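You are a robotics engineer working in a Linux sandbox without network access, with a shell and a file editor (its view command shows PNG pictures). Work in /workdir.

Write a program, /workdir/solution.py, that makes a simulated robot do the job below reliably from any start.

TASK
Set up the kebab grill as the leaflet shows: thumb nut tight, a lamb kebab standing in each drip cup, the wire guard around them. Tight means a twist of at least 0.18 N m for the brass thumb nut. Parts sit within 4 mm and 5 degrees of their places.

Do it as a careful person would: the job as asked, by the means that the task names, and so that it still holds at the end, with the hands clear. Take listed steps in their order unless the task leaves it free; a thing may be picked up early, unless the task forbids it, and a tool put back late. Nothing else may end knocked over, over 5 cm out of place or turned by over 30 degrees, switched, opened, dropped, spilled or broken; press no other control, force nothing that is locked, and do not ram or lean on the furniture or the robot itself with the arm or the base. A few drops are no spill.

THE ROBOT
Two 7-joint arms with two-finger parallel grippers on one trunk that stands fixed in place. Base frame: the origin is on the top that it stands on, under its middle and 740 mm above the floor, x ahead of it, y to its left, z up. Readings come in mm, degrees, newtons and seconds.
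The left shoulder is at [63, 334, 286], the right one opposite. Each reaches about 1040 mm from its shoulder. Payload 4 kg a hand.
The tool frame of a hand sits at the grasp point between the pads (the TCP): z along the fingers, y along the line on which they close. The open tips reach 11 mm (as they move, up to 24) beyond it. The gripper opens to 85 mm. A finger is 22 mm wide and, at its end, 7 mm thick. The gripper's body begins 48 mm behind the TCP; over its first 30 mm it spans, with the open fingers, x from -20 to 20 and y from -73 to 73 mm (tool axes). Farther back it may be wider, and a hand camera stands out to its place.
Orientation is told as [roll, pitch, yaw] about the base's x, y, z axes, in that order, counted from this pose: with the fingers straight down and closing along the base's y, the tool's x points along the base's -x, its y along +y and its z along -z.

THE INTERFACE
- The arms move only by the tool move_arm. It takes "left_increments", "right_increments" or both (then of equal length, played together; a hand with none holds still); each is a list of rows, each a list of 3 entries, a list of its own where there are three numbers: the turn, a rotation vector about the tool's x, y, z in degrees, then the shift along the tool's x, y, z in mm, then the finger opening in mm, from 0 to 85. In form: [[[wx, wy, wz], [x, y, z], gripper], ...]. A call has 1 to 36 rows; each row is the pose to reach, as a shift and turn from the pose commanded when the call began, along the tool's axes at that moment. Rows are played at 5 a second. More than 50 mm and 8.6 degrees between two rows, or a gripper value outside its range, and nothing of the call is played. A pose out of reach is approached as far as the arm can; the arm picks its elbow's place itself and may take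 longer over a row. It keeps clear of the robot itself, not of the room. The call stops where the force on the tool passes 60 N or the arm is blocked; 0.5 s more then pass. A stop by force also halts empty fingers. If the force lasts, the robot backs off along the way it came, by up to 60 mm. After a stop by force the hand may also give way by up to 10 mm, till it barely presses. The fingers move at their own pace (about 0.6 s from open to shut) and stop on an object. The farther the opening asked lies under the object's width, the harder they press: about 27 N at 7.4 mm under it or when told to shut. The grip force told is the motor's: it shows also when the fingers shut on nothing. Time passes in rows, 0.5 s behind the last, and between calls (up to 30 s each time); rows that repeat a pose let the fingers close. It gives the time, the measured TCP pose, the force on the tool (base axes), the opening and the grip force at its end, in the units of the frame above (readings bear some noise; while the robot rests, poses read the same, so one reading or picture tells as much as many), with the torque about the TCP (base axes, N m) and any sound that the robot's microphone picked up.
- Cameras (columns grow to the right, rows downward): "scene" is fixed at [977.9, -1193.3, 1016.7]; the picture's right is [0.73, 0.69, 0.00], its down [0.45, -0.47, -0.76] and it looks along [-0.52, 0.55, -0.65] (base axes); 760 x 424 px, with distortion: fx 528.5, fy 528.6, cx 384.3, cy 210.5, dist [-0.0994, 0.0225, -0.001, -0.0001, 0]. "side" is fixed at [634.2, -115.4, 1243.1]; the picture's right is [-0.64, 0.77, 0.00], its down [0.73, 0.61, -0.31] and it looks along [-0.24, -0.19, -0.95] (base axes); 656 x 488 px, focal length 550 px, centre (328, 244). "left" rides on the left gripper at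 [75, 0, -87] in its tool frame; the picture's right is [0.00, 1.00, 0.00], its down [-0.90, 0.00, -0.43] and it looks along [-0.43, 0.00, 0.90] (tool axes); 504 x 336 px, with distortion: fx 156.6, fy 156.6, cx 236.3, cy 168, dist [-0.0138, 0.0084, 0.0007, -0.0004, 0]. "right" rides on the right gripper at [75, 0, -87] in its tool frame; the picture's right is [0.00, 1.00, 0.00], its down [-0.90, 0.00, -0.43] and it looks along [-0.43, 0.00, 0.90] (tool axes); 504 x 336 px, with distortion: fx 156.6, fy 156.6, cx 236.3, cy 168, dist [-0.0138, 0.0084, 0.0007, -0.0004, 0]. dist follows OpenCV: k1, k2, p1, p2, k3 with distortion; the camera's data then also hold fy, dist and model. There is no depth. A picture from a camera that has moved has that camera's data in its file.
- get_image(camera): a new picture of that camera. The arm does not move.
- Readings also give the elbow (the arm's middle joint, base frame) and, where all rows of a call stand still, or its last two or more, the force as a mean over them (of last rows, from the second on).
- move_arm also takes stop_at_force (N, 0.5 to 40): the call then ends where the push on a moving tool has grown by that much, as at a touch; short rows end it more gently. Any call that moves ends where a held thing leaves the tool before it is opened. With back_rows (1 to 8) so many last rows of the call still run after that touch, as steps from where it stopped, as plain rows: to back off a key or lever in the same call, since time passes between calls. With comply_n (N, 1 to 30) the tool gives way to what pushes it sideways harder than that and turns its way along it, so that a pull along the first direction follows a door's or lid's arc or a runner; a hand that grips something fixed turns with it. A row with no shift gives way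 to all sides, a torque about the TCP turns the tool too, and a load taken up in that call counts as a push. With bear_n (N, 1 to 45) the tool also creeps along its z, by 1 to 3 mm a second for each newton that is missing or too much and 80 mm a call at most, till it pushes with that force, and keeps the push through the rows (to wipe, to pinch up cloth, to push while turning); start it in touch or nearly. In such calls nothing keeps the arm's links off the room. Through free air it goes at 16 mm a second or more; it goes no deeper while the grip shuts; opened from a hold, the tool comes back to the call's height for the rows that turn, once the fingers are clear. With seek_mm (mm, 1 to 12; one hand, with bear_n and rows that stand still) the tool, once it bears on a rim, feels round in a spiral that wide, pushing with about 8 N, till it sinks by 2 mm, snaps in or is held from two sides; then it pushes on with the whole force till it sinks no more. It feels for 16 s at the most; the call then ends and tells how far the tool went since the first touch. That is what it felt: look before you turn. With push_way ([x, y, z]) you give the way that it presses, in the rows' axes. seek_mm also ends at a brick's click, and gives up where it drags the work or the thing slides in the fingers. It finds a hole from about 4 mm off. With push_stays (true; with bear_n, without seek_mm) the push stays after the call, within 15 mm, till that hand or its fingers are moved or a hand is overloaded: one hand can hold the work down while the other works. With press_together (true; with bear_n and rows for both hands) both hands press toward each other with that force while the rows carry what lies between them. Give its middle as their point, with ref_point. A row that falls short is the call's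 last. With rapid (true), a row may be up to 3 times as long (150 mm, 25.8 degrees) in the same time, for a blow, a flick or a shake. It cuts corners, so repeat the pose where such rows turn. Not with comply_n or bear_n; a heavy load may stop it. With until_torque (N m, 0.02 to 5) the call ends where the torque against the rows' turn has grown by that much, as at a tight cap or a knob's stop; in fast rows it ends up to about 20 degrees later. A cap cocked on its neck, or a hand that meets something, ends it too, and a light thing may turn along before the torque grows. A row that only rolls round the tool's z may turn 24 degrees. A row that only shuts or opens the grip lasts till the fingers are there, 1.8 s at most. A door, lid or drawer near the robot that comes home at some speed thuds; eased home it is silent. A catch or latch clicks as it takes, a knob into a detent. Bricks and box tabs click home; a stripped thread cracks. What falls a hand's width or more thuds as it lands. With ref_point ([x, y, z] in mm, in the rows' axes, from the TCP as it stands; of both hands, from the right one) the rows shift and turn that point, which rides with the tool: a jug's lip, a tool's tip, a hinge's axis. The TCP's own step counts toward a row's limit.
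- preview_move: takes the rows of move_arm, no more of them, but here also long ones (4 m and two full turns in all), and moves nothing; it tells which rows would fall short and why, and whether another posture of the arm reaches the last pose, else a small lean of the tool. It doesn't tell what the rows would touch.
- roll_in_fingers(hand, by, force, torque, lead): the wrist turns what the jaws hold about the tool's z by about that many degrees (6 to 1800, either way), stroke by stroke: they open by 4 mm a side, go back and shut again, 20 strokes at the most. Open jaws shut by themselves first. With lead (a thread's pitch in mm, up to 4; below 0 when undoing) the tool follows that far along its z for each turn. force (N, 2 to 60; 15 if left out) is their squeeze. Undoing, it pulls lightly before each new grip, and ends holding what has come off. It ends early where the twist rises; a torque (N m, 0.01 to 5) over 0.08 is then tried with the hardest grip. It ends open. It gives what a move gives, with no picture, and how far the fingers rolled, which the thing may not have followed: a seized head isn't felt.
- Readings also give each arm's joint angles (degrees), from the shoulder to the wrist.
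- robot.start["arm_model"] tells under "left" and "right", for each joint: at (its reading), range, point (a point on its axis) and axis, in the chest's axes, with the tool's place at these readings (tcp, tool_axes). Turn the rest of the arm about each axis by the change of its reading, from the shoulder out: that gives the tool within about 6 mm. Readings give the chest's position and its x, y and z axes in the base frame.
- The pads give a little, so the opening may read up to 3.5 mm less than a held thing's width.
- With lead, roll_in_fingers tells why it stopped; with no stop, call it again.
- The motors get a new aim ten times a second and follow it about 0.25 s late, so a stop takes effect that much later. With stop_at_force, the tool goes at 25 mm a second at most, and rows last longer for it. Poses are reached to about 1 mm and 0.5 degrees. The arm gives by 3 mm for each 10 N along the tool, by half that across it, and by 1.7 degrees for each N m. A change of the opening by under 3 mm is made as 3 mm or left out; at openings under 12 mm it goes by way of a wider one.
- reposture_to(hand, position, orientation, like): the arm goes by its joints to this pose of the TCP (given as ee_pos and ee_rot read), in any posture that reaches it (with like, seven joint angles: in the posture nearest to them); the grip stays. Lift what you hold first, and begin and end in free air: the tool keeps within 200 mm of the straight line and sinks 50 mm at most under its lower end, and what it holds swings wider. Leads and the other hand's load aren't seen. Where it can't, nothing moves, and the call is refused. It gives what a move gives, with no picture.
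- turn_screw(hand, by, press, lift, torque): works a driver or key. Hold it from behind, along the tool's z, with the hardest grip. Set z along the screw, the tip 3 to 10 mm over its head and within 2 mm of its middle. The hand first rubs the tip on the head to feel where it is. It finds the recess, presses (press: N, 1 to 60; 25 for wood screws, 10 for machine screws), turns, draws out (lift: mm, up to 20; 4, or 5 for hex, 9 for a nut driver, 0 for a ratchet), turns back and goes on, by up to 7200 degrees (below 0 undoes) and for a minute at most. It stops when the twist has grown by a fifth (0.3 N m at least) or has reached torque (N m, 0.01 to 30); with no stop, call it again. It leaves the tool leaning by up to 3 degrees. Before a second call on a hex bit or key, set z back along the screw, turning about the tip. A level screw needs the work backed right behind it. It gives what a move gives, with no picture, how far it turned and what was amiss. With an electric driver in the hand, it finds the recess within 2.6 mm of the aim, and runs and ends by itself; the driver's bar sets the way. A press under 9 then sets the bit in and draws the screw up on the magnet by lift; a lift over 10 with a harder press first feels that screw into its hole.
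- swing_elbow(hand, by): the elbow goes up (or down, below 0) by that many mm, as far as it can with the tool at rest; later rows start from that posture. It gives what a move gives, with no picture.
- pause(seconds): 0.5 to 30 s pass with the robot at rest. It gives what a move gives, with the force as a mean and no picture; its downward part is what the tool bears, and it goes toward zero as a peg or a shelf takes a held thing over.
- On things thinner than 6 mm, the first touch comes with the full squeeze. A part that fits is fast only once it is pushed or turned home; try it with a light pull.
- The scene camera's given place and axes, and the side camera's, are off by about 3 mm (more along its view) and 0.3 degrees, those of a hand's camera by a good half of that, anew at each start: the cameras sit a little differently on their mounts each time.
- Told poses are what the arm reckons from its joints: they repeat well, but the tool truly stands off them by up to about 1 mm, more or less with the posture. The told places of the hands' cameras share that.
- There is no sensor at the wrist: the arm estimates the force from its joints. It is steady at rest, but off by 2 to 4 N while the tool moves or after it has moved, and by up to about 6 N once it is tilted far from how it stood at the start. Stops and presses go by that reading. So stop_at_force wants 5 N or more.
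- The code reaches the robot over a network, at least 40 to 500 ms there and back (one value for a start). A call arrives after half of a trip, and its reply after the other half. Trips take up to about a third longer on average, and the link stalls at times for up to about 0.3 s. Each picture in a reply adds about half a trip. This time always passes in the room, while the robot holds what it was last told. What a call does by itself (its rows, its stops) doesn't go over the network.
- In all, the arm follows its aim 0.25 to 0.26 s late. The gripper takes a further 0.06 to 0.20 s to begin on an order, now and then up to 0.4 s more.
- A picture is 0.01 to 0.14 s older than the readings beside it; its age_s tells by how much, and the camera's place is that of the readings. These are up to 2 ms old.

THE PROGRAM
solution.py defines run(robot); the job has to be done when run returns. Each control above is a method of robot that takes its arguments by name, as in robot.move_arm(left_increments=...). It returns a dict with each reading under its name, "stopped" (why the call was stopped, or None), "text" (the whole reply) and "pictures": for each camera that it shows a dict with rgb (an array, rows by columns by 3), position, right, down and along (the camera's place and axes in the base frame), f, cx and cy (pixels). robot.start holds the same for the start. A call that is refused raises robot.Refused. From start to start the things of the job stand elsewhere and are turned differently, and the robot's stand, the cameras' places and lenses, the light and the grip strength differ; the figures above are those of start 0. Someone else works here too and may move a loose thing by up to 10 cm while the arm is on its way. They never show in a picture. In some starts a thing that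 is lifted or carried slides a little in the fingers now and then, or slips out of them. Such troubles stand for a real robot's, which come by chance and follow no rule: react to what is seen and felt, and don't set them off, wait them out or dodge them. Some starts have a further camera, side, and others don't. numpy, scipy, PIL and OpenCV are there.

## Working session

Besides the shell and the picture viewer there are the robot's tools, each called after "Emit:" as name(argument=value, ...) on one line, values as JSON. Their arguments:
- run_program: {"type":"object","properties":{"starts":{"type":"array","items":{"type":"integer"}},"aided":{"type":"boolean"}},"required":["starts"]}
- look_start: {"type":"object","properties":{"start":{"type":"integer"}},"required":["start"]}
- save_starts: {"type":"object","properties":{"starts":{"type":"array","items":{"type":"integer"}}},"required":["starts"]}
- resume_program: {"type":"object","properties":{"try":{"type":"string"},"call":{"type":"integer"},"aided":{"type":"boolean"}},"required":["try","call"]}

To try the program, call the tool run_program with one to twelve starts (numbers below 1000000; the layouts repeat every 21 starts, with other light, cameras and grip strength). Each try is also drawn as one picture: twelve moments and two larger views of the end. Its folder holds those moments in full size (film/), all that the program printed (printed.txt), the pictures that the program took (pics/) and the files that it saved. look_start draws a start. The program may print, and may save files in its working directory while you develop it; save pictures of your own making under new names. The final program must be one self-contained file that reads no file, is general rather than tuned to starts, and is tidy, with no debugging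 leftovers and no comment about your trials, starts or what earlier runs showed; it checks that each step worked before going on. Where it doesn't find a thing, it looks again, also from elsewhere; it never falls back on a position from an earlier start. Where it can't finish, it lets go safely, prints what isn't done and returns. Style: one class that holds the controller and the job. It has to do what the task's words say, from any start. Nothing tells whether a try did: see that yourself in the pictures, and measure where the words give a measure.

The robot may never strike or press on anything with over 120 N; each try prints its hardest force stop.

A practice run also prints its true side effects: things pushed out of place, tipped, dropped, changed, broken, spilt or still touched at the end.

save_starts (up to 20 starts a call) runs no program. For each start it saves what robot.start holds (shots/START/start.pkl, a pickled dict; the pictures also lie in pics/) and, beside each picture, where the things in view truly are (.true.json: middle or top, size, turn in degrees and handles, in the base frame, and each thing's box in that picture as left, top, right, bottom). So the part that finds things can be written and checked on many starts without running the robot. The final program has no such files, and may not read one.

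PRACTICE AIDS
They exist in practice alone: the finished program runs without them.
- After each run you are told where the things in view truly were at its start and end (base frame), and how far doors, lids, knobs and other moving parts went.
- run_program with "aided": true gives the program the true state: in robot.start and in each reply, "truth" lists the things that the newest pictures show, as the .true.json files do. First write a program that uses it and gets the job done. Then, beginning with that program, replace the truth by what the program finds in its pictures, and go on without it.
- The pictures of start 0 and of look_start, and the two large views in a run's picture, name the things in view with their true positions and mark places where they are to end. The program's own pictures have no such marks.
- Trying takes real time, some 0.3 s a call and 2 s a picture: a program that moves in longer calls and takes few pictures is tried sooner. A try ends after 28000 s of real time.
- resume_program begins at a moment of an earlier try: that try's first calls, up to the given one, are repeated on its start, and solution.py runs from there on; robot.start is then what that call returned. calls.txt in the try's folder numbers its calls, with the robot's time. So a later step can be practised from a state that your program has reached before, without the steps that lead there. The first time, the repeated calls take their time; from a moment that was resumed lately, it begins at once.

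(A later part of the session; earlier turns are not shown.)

Emit:
run_program(starts=[7,1,14,15], aided=true)

```text
start 7: the program ran to its end; ended at 31 s after 27 calls; force stops 0; side effects: none; picture: runs/008_start7/film.png
truly, at the start (base frame, mm): orange grill base middle [295.0, -300.0, 102.0], turned 90.0 degrees; ceramic ring middle [265.0, -479.0, 19.0], turned 90.0 degrees; glass tube middle [244.0, -835.0, 22.0], turned -179.0 degrees; tube cap middle [267.0, -574.0, 17.0], turned -148.0 degrees; drip cup middle [434.0, -798.0, 17.0], turned -71.0 degrees; lamb kebab middle [433.0, -129.0, 100.0], turned 90.0 degrees; drip cup middle [425.0, -627.0, 27.0], turned 90.0 degrees; lamb kebab middle [373.0, -132.0, 100.0], turned 140.0 degrees; drip cup middle [450.0, -559.0, 27.0], turned 160.0 degrees; lamb kebab middle [313.0, -129.0, 100.0], turned -170.0 degrees; drip cup middle [484.0, -483.0, 21.0], turned -16.0 degrees; lamb kebab middle [257.0, -133.0, 100.0], turned -120.0 degrees; drip cup middle [415.0, -697.0, 27.0], turned -46.0 degrees; lamb kebab middle [407.0, -81.0, 100.0], turned -70.0 degrees; drip cup middle [194.0, -604.0, 17.0], turned 88.0 degrees; lamb kebab middle [347.0, -77.0, 100.0], turned -20.0 degrees
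truly, at the end (base frame, mm): orange grill base middle [295.0, -300.0, 102.0], turned 90.0 degrees; ceramic ring middle [265.0, -479.0, 19.0], turned 90.0 degrees; glass tube middle [244.0, -835.0, 22.0], turned -179.0 degrees; tube cap middle [267.0, -574.0, 17.0], turned -148.0 degrees; drip cup middle [434.0, -798.0, 17.0], turned -71.0 degrees; lamb kebab middle [433.0, -129.0, 100.0], turned 90.0 degrees; drip cup middle [425.0, -627.0, 27.0], turned 90.0 degrees; lamb kebab middle [373.0, -132.0, 100.0], turned 140.0 degrees; drip cup middle [450.0, -559.0, 27.0], turned 160.0 degrees; lamb kebab middle [313.0, -129.0, 100.0], turned -170.0 degrees; drip cup middle [484.0, -483.0, 21.0], turned -16.0 degrees; lamb kebab middle [257.0, -133.0, 100.0], turned -120.0 degrees; drip cup middle [415.0, -697.0, 27.0], turned -46.0 degrees; lamb kebab middle [407.0, -81.0, 100.0], turned -70.0 degrees; drip cup middle [194.0, -604.0, 17.0], turned 88.0 degrees; lamb kebab middle [347.0, -77.0, 100.0], turned -20.0 degrees
ue: [-0.3, 0.35, 0.19]
right_opening: 0.0
right_grasp_force: 32.2
right_joint angles: [-7.3, 37.7, 2.4, 117.3, -3.4, 25.2, -77.8]
right_elbow: [314.9, -368.1, 618.1]
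right joints allow a turn about the tool's z of: [160.0, -320.0]
chest position: [-0.2, -0.1, 285.9]
chest axes: [[1.0, 0.0, 0.0], [0.0, 1.0, 0.0], [0.0, 0.0, 1.0]]
stopped in row 19 (right hand): the force on the tool changed by as much as was asked; the commanded pose now lies on the row's line, as far along as the tool got
rel (0, 0, 0) moved [0. 0. 0.] at [ 445.7 -389.9   24. ] [0.1, 0.0, 90.0] F [0.8, 1.2, 1.4] None t 22.3
rel (0, 0, 10) moved [-0.1 -0.3  9.8] at [ 445.6 -390.2   33.8] [0.0, 0.1, 90.0] F [-2.3, -0.4, 0.5] None t 23.2
rel (0, 0, -20) moved [-0.1 -0.1 -9.8] at [ 445.5 -390.3   24. ] [0.1, 0.0, 90.0] F [-0.2, 0.0, 1.4] stopped in row 6 (right hand): the force on the tool changed by as much as was asked; the commanded pose now lies on the row's line, as far along as the tool got t 25.0
rel (0, 0, 0) moved [0. 0. 0.] at [ 445.5 -390.3   24. ] [0.1, 0.0, 90.0] F [-0.2, 0.4, 1.2] None t 25.9
rel (0, 0, 10) moved [ 0.   0.1 10.2] at [ 445.5 -390.2   34.2] [0.0, 0.1, 90.0] F [0.6, 1.6, 1.3] None t 26.9
rel (0, 0, -20) moved [ -0.2   0.1 -10.1] at [ 445.3 -390.1   24.1] [0.1, 0.0, 90.0] F [0.4, 1.0, 2.2] stopped in row 4 (right hand): the force on the tool changed by as much as was asked; the commanded pose now lies on the row's line, as far along as the tool got t 28.3
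rel (0, 0, 0) moved [-0.1  0.   0. ] at [ 445.2 -390.1   24.1] [0.1, 0.0, 90.0] F [0.4, 1.2, 1.6] None t 29.2
rel (0, 0, 100) moved [ -0.1  -0.1 100. ] at [ 445.1 -390.2  124.1] [0.1, 0.1, 90.0] F [-1.4, 2.3, 0.6] None t 30.6
[-5.5, 25.1, 4.8, 112.8, -2.9, 42.3, -78.0] [238.0, -352.0, 667.0]
time: 31.4
left_ee_pos: [458.8, -29.4, 369.6]
left_ee_rot: [0.0, -0.1, 0.0]
left_force: [0.1, 0.1, 0.1]
left_torque: [-0.03, 0.0, -0.01]
left_opening: 85.0
left_grasp_force: 0.1
left_joint angles: [36.6, 32.8, -11.9, 50.7, 6.5, 96.9, 134.2]
left_elbow: [246.1, 199.1, 640.0]
right_ee_pos: [445.3, -390.2, 123.9]
right_ee_rot: [0.1, 0.0, 90.0]
right_force: [-1.3, 2.1, 1.1]
right_torque: [-0.49, -0.07, 0.23]
right_opening: 0.0
right_grasp_force: 32.3
right_joint angles: [-5.5, 25.2, 4.8, 112.7, -2.9, 42.3, -78.0]
right_elbow: [237.8, -353.1, 665.9]
right hand out of reach, approached as far as the arm can: row 1
chest position: [-0.2, -0.1, 285.9]
chest axes: [[1.0, 0.0, 0.0], [0.0, 1.0, 0.0], [0.0, 0.0, 1.0]]
T1 1798137661.3042479

start 1: the program ran to its end; ended at 36 s after 27 calls; force stops 0; side effects: none; picture: runs/008_start1/film.png
truly, at the start (base frame, mm): orange grill base middle [295.0, -300.0, 102.0], turned 90.0 degrees; ceramic ring middle [194.0, -484.0, 9.0], turned -20.0 degrees; glass tube middle [186.0, -611.0, 65.0], turned 93.0 degrees; tube cap middle [282.0, -503.0, 17.0], turned 93.0 degrees; drip cup middle [400.0, -792.0, 17.0], turned 35.0 degrees; lamb kebab middle [433.0, -129.0, 100.0], turned 90.0 degrees; drip cup middle [463.0, -644.0, 27.0], turned -145.0 degrees; lamb kebab middle [373.0, -132.0, 100.0], turned 140.0 degrees; drip cup middle [425.0, -553.0, 27.0], turned 90.0 degrees; lamb kebab middle [313.0, -129.0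, 100.0], turned -170.0 degrees; drip cup middle [487.0, -486.0, 18.0], turned 163.0 degrees; lamb kebab middle [257.0, -133.0, 100.0], turned -120.0 degrees; drip cup middle [296.0, -703.0, 27.0], turned 84.0 degrees; lamb kebab middle [407.0, -81.0, 100.0], turned -70.0 degrees; drip cup middle [246.0, -794.0, 17.0], turned -96.0 degrees; lamb kebab middle [347.0, -77.0, 100.0], turned -20.0 degrees
truly, at the end (base frame, mm): orange grill base middle [295.0, -300.0, 102.0], turned 90.0 degrees; ceramic ring middle [194.0, -484.0, 9.0], turned -20.0 degrees; glass tube middle [186.0, -611.0, 65.0], turned 93.0 degrees; tube cap middle [282.0, -503.0, 17.0], turned 93.0 degrees; drip cup middle [400.0, -792.0, 17.0], turned 35.0 degrees; lamb kebab middle [433.0, -129.0, 100.0], turned 90.0 degrees; drip cup middle [463.0, -644.0, 27.0], turned -145.0 degrees; lamb kebab middle [373.0, -132.0, 100.0], turned 140.0 degrees; drip cup middle [425.0, -553.0, 27.0], turned 90.0 degrees; lamb kebab middle [313.0, -129.0, 100.0], turned -170.0 degrees; drip cup middle [487.0, -486.0, 18.0], turned 163.0 degrees; lamb kebab middle [257.0, -133.0, 100.0], turned -120.0 degrees; drip cup middle [296.0, -703.0, 27.0], turned 84.0 degrees; lamb kebab middle [407.0, -81.0, 100.0], turned -70.0 degrees; drip cup middle [246.0, -794.0, 17.0], turned -96.0 degrees; lamb kebab middle [347.0, -77.0, 100.0], turned -20.0 degrees
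ening: 0.0
right_grasp_force: 22.0
right_joint angles: [-7.7, 37.7, 2.0, 117.2, -3.2, 25.3, -77.6]
right_elbow: [315.0, -370.1, 619.0]
right joints allow a turn about the tool's z of: [150.0, -320.0]
chest position: [0.1, -0.0, 285.8]
chest axes: [[1.0, 0.0, 0.0], [0.0, 1.0, 0.0], [0.0, 0.0, 1.0]]
stopped in row 19 (right hand): the force on the tool changed by as much as was asked; the commanded pose now lies on the row's line, as far along as the tool got
rel (0, 0, 0) moved [0. 0. 0.] at [ 445.8 -390.4   24.4] [0.1, -0.2, 90.1] F [-0.5, 1.2, 1.0] None t 25.4
rel (0, 0, 10) moved [0.2 0.  9.9] at [ 446.  -390.4   34.3] [0.0, -0.1, 90.1] F [-1.2, 1.8, -1.7] None t 26.6
rel (0, 0, -20) moved [  0.2  -0.1 -10.1] at [ 446.2 -390.5   24.2] [0.1, -0.2, 90.1] F [-0.8, 2.0, -0.5] stopped in row 6 (right hand): the force on the tool changed by as much as was asked; the commanded pose now lies on the row's line, as far along as the tool got t 28.6
rel (0, 0, 0) moved [ 0.3 -0.1  0. ] at [ 446.5 -390.6   24.2] [0.1, -0.2, 90.1] F [-0.6, 1.9, -0.7] None t 29.7
rel (0, 0, 10) moved [-0.5  0.2 10.3] at [ 446.  -390.4   34.5] [0.0, -0.1, 90.1] F [-1.2, 1.3, -1.9] None t 30.8
rel (0, 0, -20) moved [ -0.9  -0.3 -10.3] at [ 445.1 -390.7   24.2] [0.1, -0.2, 90.1] F [-1.8, 1.8, 1.2] stopped in row 4 (right hand): the force on the tool changed by as much as was asked; the commanded pose now lies on the row's line, as far along as the tool got t 32.3
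rel (0, 0, 0) moved [0. 0. 0.] at [ 445.1 -390.7   24.2] [0.1, -0.2, 90.1] F [-1.6, 1.7, 0.8] None t 33.4
rel (0, 0, 100) moved [-7.000e-01  1.000e-01  1.002e+02] at [ 444.4 -390.6  124.4] [-0.1, -0.1, 90.1] F [-0.9, 2.4, -1.4] None t 34.8
[-6.0, 25.0, 4.3, 112.9, -2.9, 42.2, -77.9] [236.0, -353.9, 667.1]
time: 35.8
left_ee_pos: [457.7, -42.7, 369.2]
left_ee_rot: [0.0, 0.0, 0.0]
left_force: [0.1, 0.1, 0.1]
left_torque: [0.02, 0.03, -0.02]
left_opening: 85.2
left_grasp_force: 0.0
left_joint angles: [44.2, 33.6, 2.8, 48.5, -1.6, 97.8, 137.9]
left_elbow: [230.9, 171.0, 636.1]
right_ee_pos: [444.7, -390.5, 123.7]
right_ee_rot: [0.1, -0.1, 90.1]
right_force: [-1.2, 2.8, -1.3]
right_torque: [-0.34, -0.22, -0.01]
right_opening: 0.0
right_grasp_force: 21.5
right_joint angles: [-6.1, 25.1, 4.3, 112.8, -2.9, 42.3, -77.8]
right_elbow: [237.9, -353.9, 667.1]
right hand out of reach, approached as far as the arm can: row 1
chest position: [0.1, -0.0, 285.8]
chest axes: [[1.0, 0.0, 0.0], [0.0, 1.0, 0.0], [0.0, 0.0, 1.0]]
T1 1798137662.0306034

start 14: the program ran to its end; ended at 38 s after 27 calls; force stops 0; side effects: none; picture: runs/008_start14/film.png
truly, at the start (base frame, mm): orange grill base middle [295.0, -250.0, 102.0], turned 90.0 degrees; ceramic ring middle [265.0, -429.0, 19.0], turned 90.0 degrees; glass tube middle [422.0, -798.0, 23.0], turned 0.0 degrees; tube cap middle [207.0, -545.0, 12.0], turned -163.0 degrees; drip cup middle [299.0, -618.0, 27.0], turned -87.0 degrees; lamb kebab middle [434.0, -84.0, 100.0], turned 87.0 degrees; drip cup middle [396.0, -571.0, 27.0], turned 179.0 degrees; lamb kebab middle [374.0, -83.0, 100.0], turned 137.0 degrees; drip cup middle [425.0, -503.0, 27.0], turned 90.0 degrees; lamb kebab middle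 [314.0, -78.0, 100.0], turned -173.0 degrees; drip cup middle [486.0, -428.0, 18.0], turned -16.0 degrees; lamb kebab middle [258.0, -79.0, 100.0], turned -123.0 degrees; drip cup middle [232.0, -737.0, 17.0], turned 126.0 degrees; lamb kebab middle [410.0, -34.0, 100.0], turned -73.0 degrees; drip cup middle [487.0, -622.0, 18.0], turned 3.0 degrees; lamb kebab middle [351.0, -28.0, 100.0], turned -23.0 degrees
truly, at the end (base frame, mm): orange grill base middle [295.0, -250.0, 102.0], turned 90.0 degrees; ceramic ring middle [265.0, -429.0, 19.0], turned 90.0 degrees; glass tube middle [422.0, -798.0, 23.0], turned 0.0 degrees; tube cap middle [207.0, -545.0, 12.0], turned -163.0 degrees; drip cup middle [299.0, -618.0, 27.0], turned -87.0 degrees; lamb kebab middle [434.0, -84.0, 100.0], turned 87.0 degrees; drip cup middle [396.0, -571.0, 27.0], turned 179.0 degrees; lamb kebab middle [374.0, -83.0, 100.0], turned 137.0 degrees; drip cup middle [425.0, -503.0, 27.0], turned 90.0 degrees; lamb kebab middle [314.0, -78.0, 100.0], turned -173.0 degrees; drip cup middle [486.0, -428.0, 18.0], turned -16.0 degrees; lamb kebab middle [258.0, -79.0, 100.0], turned -123.0 degrees; drip cup middle [232.0, -737.0, 17.0], turned 126.0 degrees; lamb kebab middle [410.0, -34.0, 100.0], turned -73.0 degrees; drip cup middle [487.0, -622.0, 18.0], turned 3.0 degrees; lamb kebab middle [351.0, -28.0, 100.0], turned -23.0 degrees
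0.21]
right_opening: 0.0
right_grasp_force: 32.2
right_joint angles: [-4.7, 37.7, -3.9, 118.0, 5.5, 24.6, -93.6]
right_elbow: [316.0, -356.0, 619.1]
right joints allow a turn about the tool's z of: [140.0, -330.0]
chest position: [-0.1, -0.1, 285.6]
chest axes: [[1.0, 0.0, 0.0], [0.0, 1.0, 0.0], [0.0, 0.0, 1.0]]
stopped in row 19 (right hand): the force on the tool changed by as much as was asked; the commanded pose now lies on the row's line, as far along as the tool got
rel (0, 0, 0) moved [0. 0. 0.] at [ 445.2 -340.5   23.8] [0.1, -0.1, 89.9] F [0.4, -0.1, -0.8] None t 27.1
rel (0, 0, 10) moved [-0.1  0.2 10.5] at [ 445.1 -340.3   34.3] [0.0, -0.1, 89.9] F [-0.2, -1.1, -0.8] None t 28.3
rel (0, 0, -20) moved [  0.4  -0.4 -10.2] at [ 445.5 -340.7   24.1] [0.1, -0.1, 89.9] F [0.8, -0.7, -1.1] stopped in row 6 (right hand): the force on the tool changed by as much as was asked; the commanded pose now lies on the row's line, as far along as the tool got t 30.3
rel (0, 0, 0) moved [0.1 0.  0. ] at [ 445.6 -340.7   24.1] [0.1, -0.1, 89.9] F [0.6, -0.9, -1.4] None t 31.5
rel (0, 0, 10) moved [0.  0.2 9.4] at [ 445.6 -340.5   33.5] [0.1, -0.1, 89.9] F [-1.0, -0.9, -1.0] None t 32.7
rel (0, 0, -20) moved [-0.5 -0.1 -9.4] at [ 445.1 -340.6   24.1] [0.1, -0.1, 89.9] F [-1.9, -0.3, -0.8] stopped in row 4 (right hand): the force on the tool changed by as much as was asked; the commanded pose now lies on the row's line, as far along as the tool got t 34.3
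rel (0, 0, 0) moved [0. 0. 0.] at [ 445.1 -340.6   24.1] [0.1, -0.1, 89.9] F [-2.2, -0.5, -0.8] None t 35.5
rel (0, 0, 100) moved [ -0.5   0.5 100.3] at [ 444.6 -340.1  124.4] [0.0, -0.1, 89.9] F [-0.8, 0.2, -0.8] None t 36.9
[-5.1, 24.8, -4.4, 113.5, 2.6, 41.8, -91.0] [234.9, -350.9, 668.1]
time: 38.0
left_ee_pos: [368.8, -74.6, 343.6]
left_ee_rot: [0.0, 0.0, 0.0]
left_force: [-0.1, -0.1, 0.0]
left_torque: [-0.05, 0.04, -0.03]
left_opening: 85.1
left_grasp_force: 0.0
left_joint angles: [50.4, 27.7, -3.8, 63.4, 1.7, 89.0, 126.2]
left_elbow: [189.0, 182.9, 658.9]
right_ee_pos: [444.8, -340.1, 123.5]
right_ee_rot: [0.1, -0.1, 89.9]
right_force: [-0.8, 0.5, -0.5]
right_torque: [0.11, 0.21, 0.21]
right_opening: 0.0
right_grasp_force: 32.2
right_joint angles: [-5.1, 24.9, -4.4, 113.4, 2.6, 41.8, -90.9]
right_elbow: [236.2, -351.1, 667.9]
right hand out of reach, approached as far as the arm can: row 1
chest position: [-0.1, -0.1, 285.6]
chest axes: [[1.0, 0.0, 0.0], [0.0, 1.0, 0.0], [0.0, 0.0, 1.0]]
T1 1798137665.583697

start 15: the program ran to its end; ended at 32 s after 27 calls; force stops 0; side effects: none; picture: runs/008_start15/film.png
truly, at the start (base frame, mm): orange grill base middle [345.0, -300.0, 102.0], turned 90.0 degrees; ceramic ring middle [242.0, -487.0, 9.0], turned -2.0 degrees; glass tube middle [294.0, -673.0, 75.0], turned -25.0 degrees; tube cap middle [315.0, -553.0, 17.0], turned 90.0 degrees; drip cup middle [534.0, -685.0, 22.0], turned -137.0 degrees; lamb kebab middle [483.0, -129.0, 100.0], turned 90.0 degrees; drip cup middle [296.0, -781.0, 17.0], turned -27.0 degrees; lamb kebab middle [423.0, -132.0, 100.0], turned 140.0 degrees; drip cup middle [475.0, -553.0, 27.0], turned 90.0 degrees; lamb kebab middle [363.0, -129.0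, 100.0], turned -170.0 degrees; drip cup middle [544.0, -498.0, 17.0], turned -19.0 degrees; lamb kebab middle [307.0, -133.0, 100.0], turned -120.0 degrees; drip cup middle [410.0, -635.0, 27.0], turned -150.0 degrees; lamb kebab middle [457.0, -81.0, 100.0], turned -70.0 degrees; drip cup middle [406.0, -793.0, 17.0], turned 145.0 degrees; lamb kebab middle [397.0, -77.0, 100.0], turned -20.0 degrees
truly, at the end (base frame, mm): orange grill base middle [345.0, -300.0, 102.0], turned 90.0 degrees; ceramic ring middle [242.0, -487.0, 9.0], turned -2.0 degrees; glass tube middle [294.0, -673.0, 75.0], turned -25.0 degrees; tube cap middle [315.0, -553.0, 17.0], turned 90.0 degrees; drip cup middle [534.0, -685.0, 22.0], turned -137.0 degrees; lamb kebab middle [483.0, -129.0, 100.0], turned 90.0 degrees; drip cup middle [296.0, -781.0, 17.0], turned -27.0 degrees; lamb kebab middle [423.0, -132.0, 100.0], turned 140.0 degrees; drip cup middle [475.0, -553.0, 27.0], turned 90.0 degrees; lamb kebab middle [363.0, -129.0, 100.0], turned -170.0 degrees; drip cup middle [544.0, -498.0, 17.0], turned -19.0 degrees; lamb kebab middle [307.0, -133.0, 100.0], turned -120.0 degrees; drip cup middle [410.0, -635.0, 27.0], turned -150.0 degrees; lamb kebab middle [457.0, -81.0, 100.0], turned -70.0 degrees; drip cup middle [406.0, -793.0, 17.0], turned 145.0 degrees; lamb kebab middle [397.0, -77.0, 100.0], turned -20.0 degrees
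right_opening: 0.0
right_grasp_force: 23.5
right_joint angles: [7.4, 42.5, 22.7, 108.6, -27.3, 34.3, -57.1]
right_elbow: [344.2, -299.1, 595.0]
right joints allow a turn about the tool's z of: [150.0, -310.0]
chest position: [-0.0, -0.0, 285.9]
chest axes: [[1.0, 0.0, 0.0], [0.0, 1.0, 0.0], [0.0, 0.0, 1.0]]
stopped in row 19 (right hand): the force on the tool changed by as much as was asked; the commanded pose now lies on the row's line, as far along as the tool got
rel (0, 0, 0) moved [0.1 0.1 0. ] at [ 494.4 -389.3   23.9] [0.0, 0.1, 90.1] F [1.0, -1.5, 1.0] None t 22.9
rel (0, 0, 10) moved [-0.3 -0.1  9.9] at [ 494.1 -389.4   33.8] [-0.1, 0.1, 90.1] F [0.3, -1.1, -1.2] None t 23.9
rel (0, 0, -20) moved [  0.2  -0.3 -10. ] at [ 494.3 -389.7   23.8] [0.0, 0.1, 90.1] F [0.6, -1.3, 0.3] stopped in row 6 (right hand): the force on the tool changed by as much as was asked; the commanded pose now lies on the row's line, as far along as the tool got t 25.7
rel (0, 0, 0) moved [-0.1  0.1  0. ] at [ 494.2 -389.6   23.8] [0.0, 0.1, 90.1] F [0.7, -1.2, -0.2] None t 26.7
rel (0, 0, 10) moved [ 0.1 -0.6  9.9] at [ 494.3 -390.2   33.7] [-0.1, 0.1, 90.1] F [0.8, -1.5, -0.8] None t 27.7
rel (0, 0, -20) moved [ 0.   0.9 -9.8] at [ 494.3 -389.3   23.9] [0.0, 0.1, 90.1] F [-0.2, -0.9, -0.9] stopped in row 4 (right hand): the force on the tool changed by as much as was asked; the commanded pose now lies on the row's line, as far along as the tool got t 29.1
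rel (0, 0, 0) moved [0.  0.1 0. ] at [ 494.3 -389.2   23.9] [0.0, 0.1, 90.1] F [0.1, -0.8, -1.3] None t 30.1
rel (0, 0, 100) moved [  0.   -0.7 100.4] at [ 494.3 -389.9  124.3] [-0.2, 0.1, 90.0] F [0.3, -0.6, -1.5] None t 31.2
[12.3, 31.8, 29.4, 104.5, -20.0, 48.8, -63.1] [280.0, -288.0, 641.9]
time: 32.5
left_ee_pos: [459.5, -16.2, 369.5]
left_ee_rot: [-0.1, -0.1, 0.0]
left_force: [0.1, 0.0, 0.5]
left_torque: [0.02, 0.04, -0.01]
left_opening: 85.2
left_grasp_force: 0.0
left_joint angles: [40.1, 30.8, -1.3, 53.4, 0.6, 95.7, 138.9]
left_elbow: [228.1, 195.1, 647.0]
right_ee_pos: [494.3, -390.1, 123.7]
right_ee_rot: [0.0, 0.1, 90.1]
right_force: [1.0, -0.8, -0.7]
right_torque: [-0.06, 0.3, -0.08]
right_opening: 0.0
right_grasp_force: 23.4
right_joint angles: [5.9, 30.7, 20.0, 104.2, -13.5, 47.4, -69.2]
right_elbow: [276.0, -312.7, 647.1]
right hand out of reach, approached as far as the arm can: row 1
chest position: [-0.0, -0.0, 285.9]
chest axes: [[1.0, 0.0, 0.0], [0.0, 1.0, 0.0], [0.0, 0.0, 1.0]]
T1 1798137657.1050053
```

```bash
cd /workdir; ls; ls dev tmp runs; cat dev/lib0.py; cat tmp/geo.py; cat tmp/mont.py; cat solution.py
```

```text
dev
pics
runs
shots
solution.py
start0
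tmp
dev:
__pycache__
lib0.py

runs:
002_start1
003_start1
004_start1
005_start13
006_start13
007_start7
008_start1
008_start14
008_start15
008_start7

tmp:
a.png
b.png
c.png
geo.py
mont.py
scenes0.png
scenes12.png
scenes18.png
scenes6.png
t1.py
t2.py
t3.py
import numpy as np, pickle, time
from scipy.spatial.transform import Rotation as Rot
R0=np.diag([-1.,1,-1])
def rpy2R(r): return Rot.from_euler('xyz',r,degrees=True).as_matrix()@R0
def R2rpy(R): return Rot.from_matrix(R@R0.T).as_euler('xyz',degrees=True)
class Bot:
    def __init__(s,robot):
        s.r=robot; s.last=robot.start; s.n=0
        s.grip={h:85. for h in('left','right')}
        for h in s.grip:
            if s.last[h+'_grasp_force']>3: s.grip[h]=0
            else: s.grip[h]=min(85,s.last[h+'_opening'])
    def pose(s,h): return np.array(s.last[h+'_ee_pos'],float),rpy2R(s.last[h+'_ee_rot'])
    def show(s,tag=''):
        L=s.last
        for h in('left','right'):
            print(tag,h,L[h+'_ee_pos'],L[h+'_ee_rot'],'F',L[h+'_force'],'T',L[h+'_torque'],'op',L[h+'_opening'],L[h+'_grasp_force'],'q',L[h+'_joint angles'])
        print('   t',L['time'],'stopped',L['stopped'],list(L.get('pictures',{})))
    def rows(s,h,way,grip=None,step=40,turn=8):
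        p0,Ra=s.pose(h); p,R=p0,Ra; out=[]
        if grip is not None: s.grip[h]=grip
        for q,Q in way:
            q=np.array(q,float); Q=R if Q is None else (rpy2R(Q) if np.ndim(Q)==1 else Q)
            w=Rot.from_matrix(R.T@Q).as_rotvec()
            n=int(max(1,np.ceil(np.linalg.norm(q-p)/step),np.ceil(np.degrees(np.linalg.norm(w))/turn)))
            for i in range(1,n+1):
                pi=p+(q-p)*i/n; Ri=R@Rot.from_rotvec(w*i/n).as_matrix()
                out.append((pi,Ri))
            p,R=q,Q
        return out
    def go(s,h,way,grip=None,step=40,turn=8,**kw):
        pts=s.rows(h,way,grip,step,turn)
        while pts:
            p0,Ra=s.pose(h)
            rows=[[np.degrees(Rot.from_matrix(Ra.T@R).as_rotvec()).tolist(),(Ra.T@(p-p0)).tolist(),float(s.grip[h])] for p,R in pts[:20]]
            pts=pts[20:]
            t=time.time()
            s.last=s.r.move_arm(**{h+'_increments':rows},**kw)
            print('move',h,len(rows),'real',round(time.time()-t,2))
            if s.last['stopped']: break
        s.show()
        return s.last
    def snap(s,cam,tag):
        t=time.time()
        r=s.r.get_image(camera=cam)
        pickle.dump(dict(s.last,pictures=r["pictures"],truth=r.get("truth")),open(f"{tag}.pkl","wb"))
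        print('snap',tag,round(time.time()-t,2))
        return r["pictures"][cam]
import numpy as np, cv2, pickle, json
def load(s): return pickle.load(open(f'/workdir/shots/{s}/start.pkl','rb'))
def K(p): return np.array([[p['f'],0,p['cx']],[0,p.get('fy',p['f']),p['cy']],[0,0,1.]])
def D(p): return np.array(p.get('dist',[0,0,0,0,0]),float)
def Rm(p): return np.array([p['right'],p['down'],p['along']],float)
def ray(p,uv):
    uv=np.array(uv,float).reshape(-1,1,2)
    n=cv2.undistortPoints(uv,K(p),D(p)).reshape(-1,2)
    d=np.c_[n,np.ones(len(n))]@Rm(p)
    return d/np.linalg.norm(d,axis=1,keepdims=True)
def proj(p,X):
    X=(np.array(X,float).reshape(-1,3)-p['position'])@Rm(p).T
    return cv2.projectPoints(X,np.zeros(3),np.zeros(3),K(p),D(p))[0].reshape(-1,2)
def tri(obs):
    A=np.zeros((3,3));b=np.zeros(3)
    for p,uv in obs:
        d=ray(p,uv)[0];M=np.eye(3)-np.outer(d,d);A+=M;b+=M@np.array(p['position'])
    return np.linalg.solve(A,b)
def onz(p,uv,z):
    d=ray(p,uv); o=np.array(p['position']); return o+d*((z-o[2])/d[:,2:3])
def loadpic(path):
    from PIL import Image
    p=json.load(open(path.replace('.png','.json')))
    for k in ('position','right','down','along'): p[k]=np.array(p[k],float)
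    p['rgb']=np.array(Image.open(path).convert('RGB'))
    return p
def pk(path): 
    d=pickle.load(open(path,'rb')); p=list(d['pictures'].values())[0]; p['reply']=d; return p
def rect(p,o,u,v,ur,vr,sc=8,grid=10,gamma=1.0):
    """view of the plane o+a*u+b*v; a to the right, b up"""
    o,u,v=map(lambda x:np.array(x,float),(o,u,v))
    a=np.arange(ur[0],ur[1],1/sc);b=np.arange(vr[1],vr[0],-1/sc)
    A,B=np.meshgrid(a,b)
    X=o+A[...,None]*u+B[...,None]*v
    Xc=(X.reshape(-1,3)-p['position'])@Rm(p).T
    x,y=Xc[:,0]/Xc[:,2],Xc[:,1]/Xc[:,2]; k1,k2,p1,p2,k3=D(p); r2=x*x+y*y; f=1+k1*r2+k2*r2*r2
    uv=np.c_[(x*f+2*p1*x*y+p2*(r2+2*x*x))*p['f']+p['cx'],(y*f+p1*(r2+2*y*y)+2*p2*x*y)*p.get('fy',p['f'])+p['cy']].reshape(*A.shape,2).astype(np.float32)
    im=cv2.remap(p['rgb'],uv[...,0],uv[...,1],cv2.INTER_CUBIC)
    im=(255*(im/255.)**gamma).astype(np.uint8)
    if grid:
        ov=im.copy()
        for g in range(int(np.ceil(ur[0]/grid))*grid,int(ur[1]),grid):
            c=int((g-ur[0])*sc); cv2.line(ov,(c,0),(c,im.shape[0]),(0,255,0),1); cv2.putText(im,str(g),(c+2,12),0,.4,(255,255,0));cv2.putText(ov,str(g),(c+2,12),0,.4,(255,255,0))
        for g in range(int(np.ceil(vr[0]/grid))*grid,int(vr[1]),grid):
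            c=int((vr[1]-g)*sc); cv2.line(ov,(0,c),(im.shape[1],c),(0,255,0),1); cv2.putText(im,str(g),(2,c-2),0,.4,(255,255,0));cv2.putText(ov,str(g),(2,c-2),0,.4,(255,255,0))
        im=(im*.7+ov*.3).astype(np.uint8)
    return im
def save(name,ims,cols=None):
    from PIL import Image
    if not isinstance(ims,list): ims=[ims]
    cols=cols or len(ims)
    w=max(i.shape[1] for i in ims);h=max(i.shape[0] for i in ims)
    W=np.zeros((h*((len(ims)+cols-1)//cols),w*cols,3),np.uint8)
    for k,i in enumerate(ims):
        if i.ndim==2: i=np.dstack([i]*3)
        W[(k//cols)*h:(k//cols)*h+i.shape[0],(k%cols)*w:(k%cols)*w+i.shape[1]]=i
    Image.fromarray(W).save(name)
import sys,pickle
from PIL import Image
# usage: mont.py out cols scale file[:x0,y0,x1,y1][@rot] ...
out,cols,sc=sys.argv[1],int(sys.argv[2]),float(sys.argv[3])
ims=[]
for a in sys.argv[4:]:
    rot=0
    if '@' in a: a,rot=a.split('@'); rot=int(rot)
    box=None
    if ':' in a: a,box=a.split(':'); box=tuple(map(int,box.split(',')))
    if a.endswith('.pkl'):
        d=pickle.load(open(a,'rb')); im=Image.fromarray(list(d['pictures'].values())[0]['rgb'])
    else: im=Image.open(a).convert('RGB')
    if box: im=im.crop(box)
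    im=im.resize((int(im.width*sc),int(im.height*sc)),Image.BICUBIC)
    if rot: im=im.rotate(rot,expand=True)
    ims.append(im)
w=max(i.width for i in ims);h=max(i.height for i in ims)
W=Image.new('RGB',(w*cols,h*((len(ims)+cols-1)//cols)))
for k,i in enumerate(ims): W.paste(i,((k%cols)*w,(k//cols)*h))
W.save(out)
import sys, os, time
def run(robot):
    sys.path.insert(0,'/workdir/dev')
    from lib0 import Bot, rpy2R, Rot, np
    b=Bot(robot); t0=time.time(); print('T0',t0)
    b.show=lambda: None
    h='right'
    def rel(d,n=1,**kw):
        p,R=b.pose(h)
        rows=[[[0,0,0],(R.T@np.array(d,float)*(i+1)/n).tolist(),b.grip[h]] for i in range(n)]
        b.last=robot.move_arm(right_increments=rows,**kw)
        q,_=b.pose(h)
        print('rel',d,'moved',np.round(q-p,2),'at',q,b.last['right_ee_rot'],'F',b.last['right_force'],b.last['stopped'],'t',b.last['time'])
    g=[t for t in robot.start['truth'] if 'base' in t['name']][0]['centre']
    b.go(h,[([420,-450,330],[0,0,90])],grip=0)
    for d in [(0,0,0),(.5,0,0),(.5,0,0),(.5,0,0),(-.5,0,0),(-.5,0,0),(0,.3,0),(0,.3,0),(0,-1,0),(0,0,-5),(0,0,-5),(0,0,5),(2,0,0),(0,0,-10),(0,0,0)]:
        rel(d)
    b.go(h,[([g[0]+150,g[1]-90,300],None),([g[0]+150,g[1]-90,40],None)])
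    rel((0,0,-25),25,stop_at_force=5)
    print(b.last['text'])
    rel((0,0,0),2)
    rel((0,0,10),2)
    rel((0,0,-20),8,stop_at_force=5)
    rel((0,0,0),2)
    rel((0,0,10),2)
    rel((0,0,-20),4,stop_at_force=8)
    rel((0,0,0),2)
    rel((0,0,100),3)
    print(b.last['right_joint angles'],b.last['right_elbow'])
    b.last=robot.swing_elbow(hand=h,by=100); print(b.last['text'])
    print('T1',time.time())
```

View /workdir/start0/pics/000_scene.png

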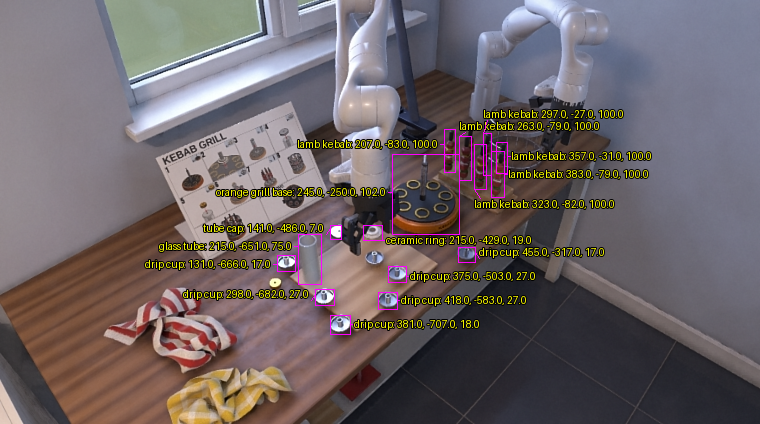

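View /workdir/start0/pics/000_side.png

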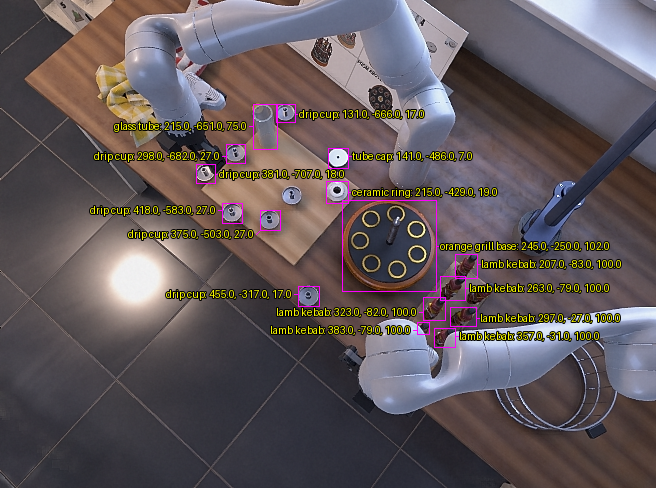

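```bash
cd /workdir; ls runs/004_start1 runs/005_start13 runs/006_start13 runs/007_start7; cat runs/008_start7/printed.txt | cut -c1-200 | head -40; python tmp/mont.py tmp/a.png 2 1.6 runs/004_start1/leaf1.pkl runs/004_start1/leaf2.pkl runs/004_start1/base1.pkl runs/004_start1/keb1.pkl
```

```text
runs/004_start1:
base1.pkl
base3.pkl
calls.txt
cap.pkl
cup.pkl
film
film.png
guard1.pkl
guard2.pkl
keb1.pkl
leaf1.pkl
leaf2.pkl
leaf3.pkl
nut.pkl
pics
printed.txt
solution.py

runs/005_start13:
calls.txt
cap_below.pkl
cap_held.pkl
cap_pre.pkl
cap_side.pkl
cup_below.pkl
cup_held.pkl
cup_pre.pkl
cup_side.pkl
film
film.png
nut1.pkl
nut2.pkl
pics
printed.txt
ring_below.pkl
ring_held.pkl
ring_pre.pkl
ring_side.pkl
solution.py

runs/006_start13:
calls.txt
cap_below.pkl
cap_held.pkl
cap_pre.pkl
cap_side.pkl
film
film.png
grip_a.pkl
grip_b.pkl
guard_a.pkl
guard_b.pkl
guard_c.pkl
keb_held.pkl
keb_pre.pkl
keb_side.pkl
keb_tip.pkl
nut_below.pkl
nut_held.pkl
nut_pre.pkl
nut_side.pkl
pics
printed.txt
solution.py

runs/007_start7:
b_far.pkl
b_obl.pkl
b_side.pkl
b_side0.pkl
b_top.pkl
calls.txt
film
film.png
g_a.pkl
g_obl.pkl
g_obl2.pkl
g_top.pkl
l_a.pkl
l_b.pkl
pics
printed.txt
solution.py
T0 1798137623.6525018
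move right 12 real 3.0
rel (0, 0, 0) moved [ 0.  -0.4 -0.4] at [ 420.3 -449.6  330.1] [0.1, 0.0, 90.0] F [0.3, -0.1, 0.5] None t 3.9
rel (0.5, 0, 0) moved [0. 0. 0.] at [ 420.3 -449.6  330.1] [0.1, 0.0, 90.0] F [0.3, 0.0, 0.8] None t 4.7
rel (0.5, 0, 0) moved [ 0.7 -0.6 -0.2] at [ 421.  -450.2  329.9] [0.1, 0.0, 90.0] F [0.2, 0.7, 0.3] None t 5.4
rel (0.5, 0, 0) moved [0.7 0.5 0.1] at [ 421.7 -449.7  330. ] [0.1, 0.0, 90.0] F [0.3, 0.7, 0.4] None t 6.2
rel (-0.5, 0, 0) moved [ 0.  -0.1 -0.1] at [ 421.7 -449.8  329.9] [0.1, 0.0, 90.0] F [0.3, 0.6, 0.1] None t 7.0
rel (-0.5, 0, 0) moved [-0.8 -0.4 -0.1] at [ 420.9 -450.2  329.8] [0.1, 0.0, 90.0] F [0.8, 1.2, -0.3] None t 7.7
rel (0, 0.3, 0) moved [-0.6  0.8  0.1] at [ 420.3 -449.4  329.9] [0.1, 0.1, 90.0] F [1.6, 1.5, -0.7] None t 8.4
rel (0, 0.3, 0) moved [ 0.  -0.1  0. ] at [ 420.3 -449.5  329.9] [0.1, 0.0, 90.0] F [1.5, 1.4, -0.7] None t 9.2
rel (0, -1, 0) moved [ 0.7 -1.  -0.3] at [ 421.  -450.5  329.6] [0.1, 0.0, 90.0] F [1.5, 0.9, 0.7] None t 10.0
rel (0, 0, -5) moved [ 0.   0.1 -4.3] at [ 421.  -450.4  325.3] [0.1, 0.0, 90.0] F [1.6, 0.4, 1.4] None t 10.7
rel (0, 0, -5) moved [ 0.   0.2 -5.5] at [ 421.  -450.2  319.8] [0.1, 0.0, 90.0] F [1.0, 0.8, 1.7] None t 11.5
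rel (0, 0, 5) moved [-0.2 -0.1  5.3] at [ 420.8 -450.3  325.1] [0.0, 0.1, 90.0] F [-1.3, 0.0, -1.8] None t 12.2
rel (2, 0, 0) moved [1.7 0.  0. ] at [ 422.5 -450.3  325.1] [0.1, 0.0, 90.0] F [-1.0, -0.4, -1.5] None t 13.0
rel (0, 0, -10) moved [  0.    0.  -10.4] at [ 422.5 -450.3  314.7] [0.1, 0.0, 90.0] F [-1.4, 0.2, 0.5] None t 13.7
rel (0, 0, 0) moved [0.  0.  0.4] at [ 422.5 -450.3  315.1] [0.1, 0.0, 90.0] F [-1.2, 0.4, 0.4] None t 14.5
move right 9 real 2.54
rel (0, 0, -25) moved [  0.5   0.2 -16. ] at [ 445.7 -389.9   24. ] [0.1, 0.0, 90.0] F [0.8, 1.0, 1.8] stopped in row 19 (right hand): the force on the tool changed by as much as was asked; the comman
time: 21.3
left_ee_pos: [458.8, -29.4, 369.5]
left_ee_rot: [0.0, -0.1, 0.0]
left_force: [0.0, 0.1, 0.3]
left_torque: [0.0, 0.0, 0.02]
left_opening: 85.0
left_grasp_force: 0.1
left_joint angles: [36.6, 32.8, -11.9, 50.7, 6.5, 96.9, 134.2]
left_elbow: [246.1, 199.1, 640.0]
right_ee_pos: [445.7, -389.9, 24.0]
right_ee_rot: [0.1, 0.0, 90.0]
right_force: [0.8, 1.0, 1.8]
right_torque: [-0.3, 0.35, 0.19]
right_opening: 0.0
right_grasp_force: 32.2
right_joint angles: [-7.3, 37.7, 2.4, 117.3, -3.4, 25.2, -77.8]
right_elbow: [314.9, -368.1, 618.1]
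right joints allow a turn about the tool's z of: [160.0, -320.0]
chest position: [-0.2, -0.1, 285.9]
chest axes: [[1.0, 0.0, 0.0], [0.0, 1.0, 0.0], [0.0, 0.0, 1.0]]
stopped in row 19 (right hand): the force on the tool changed by as much as was asked; the commanded pose now lies on the row's line, as far along as the tool got
```

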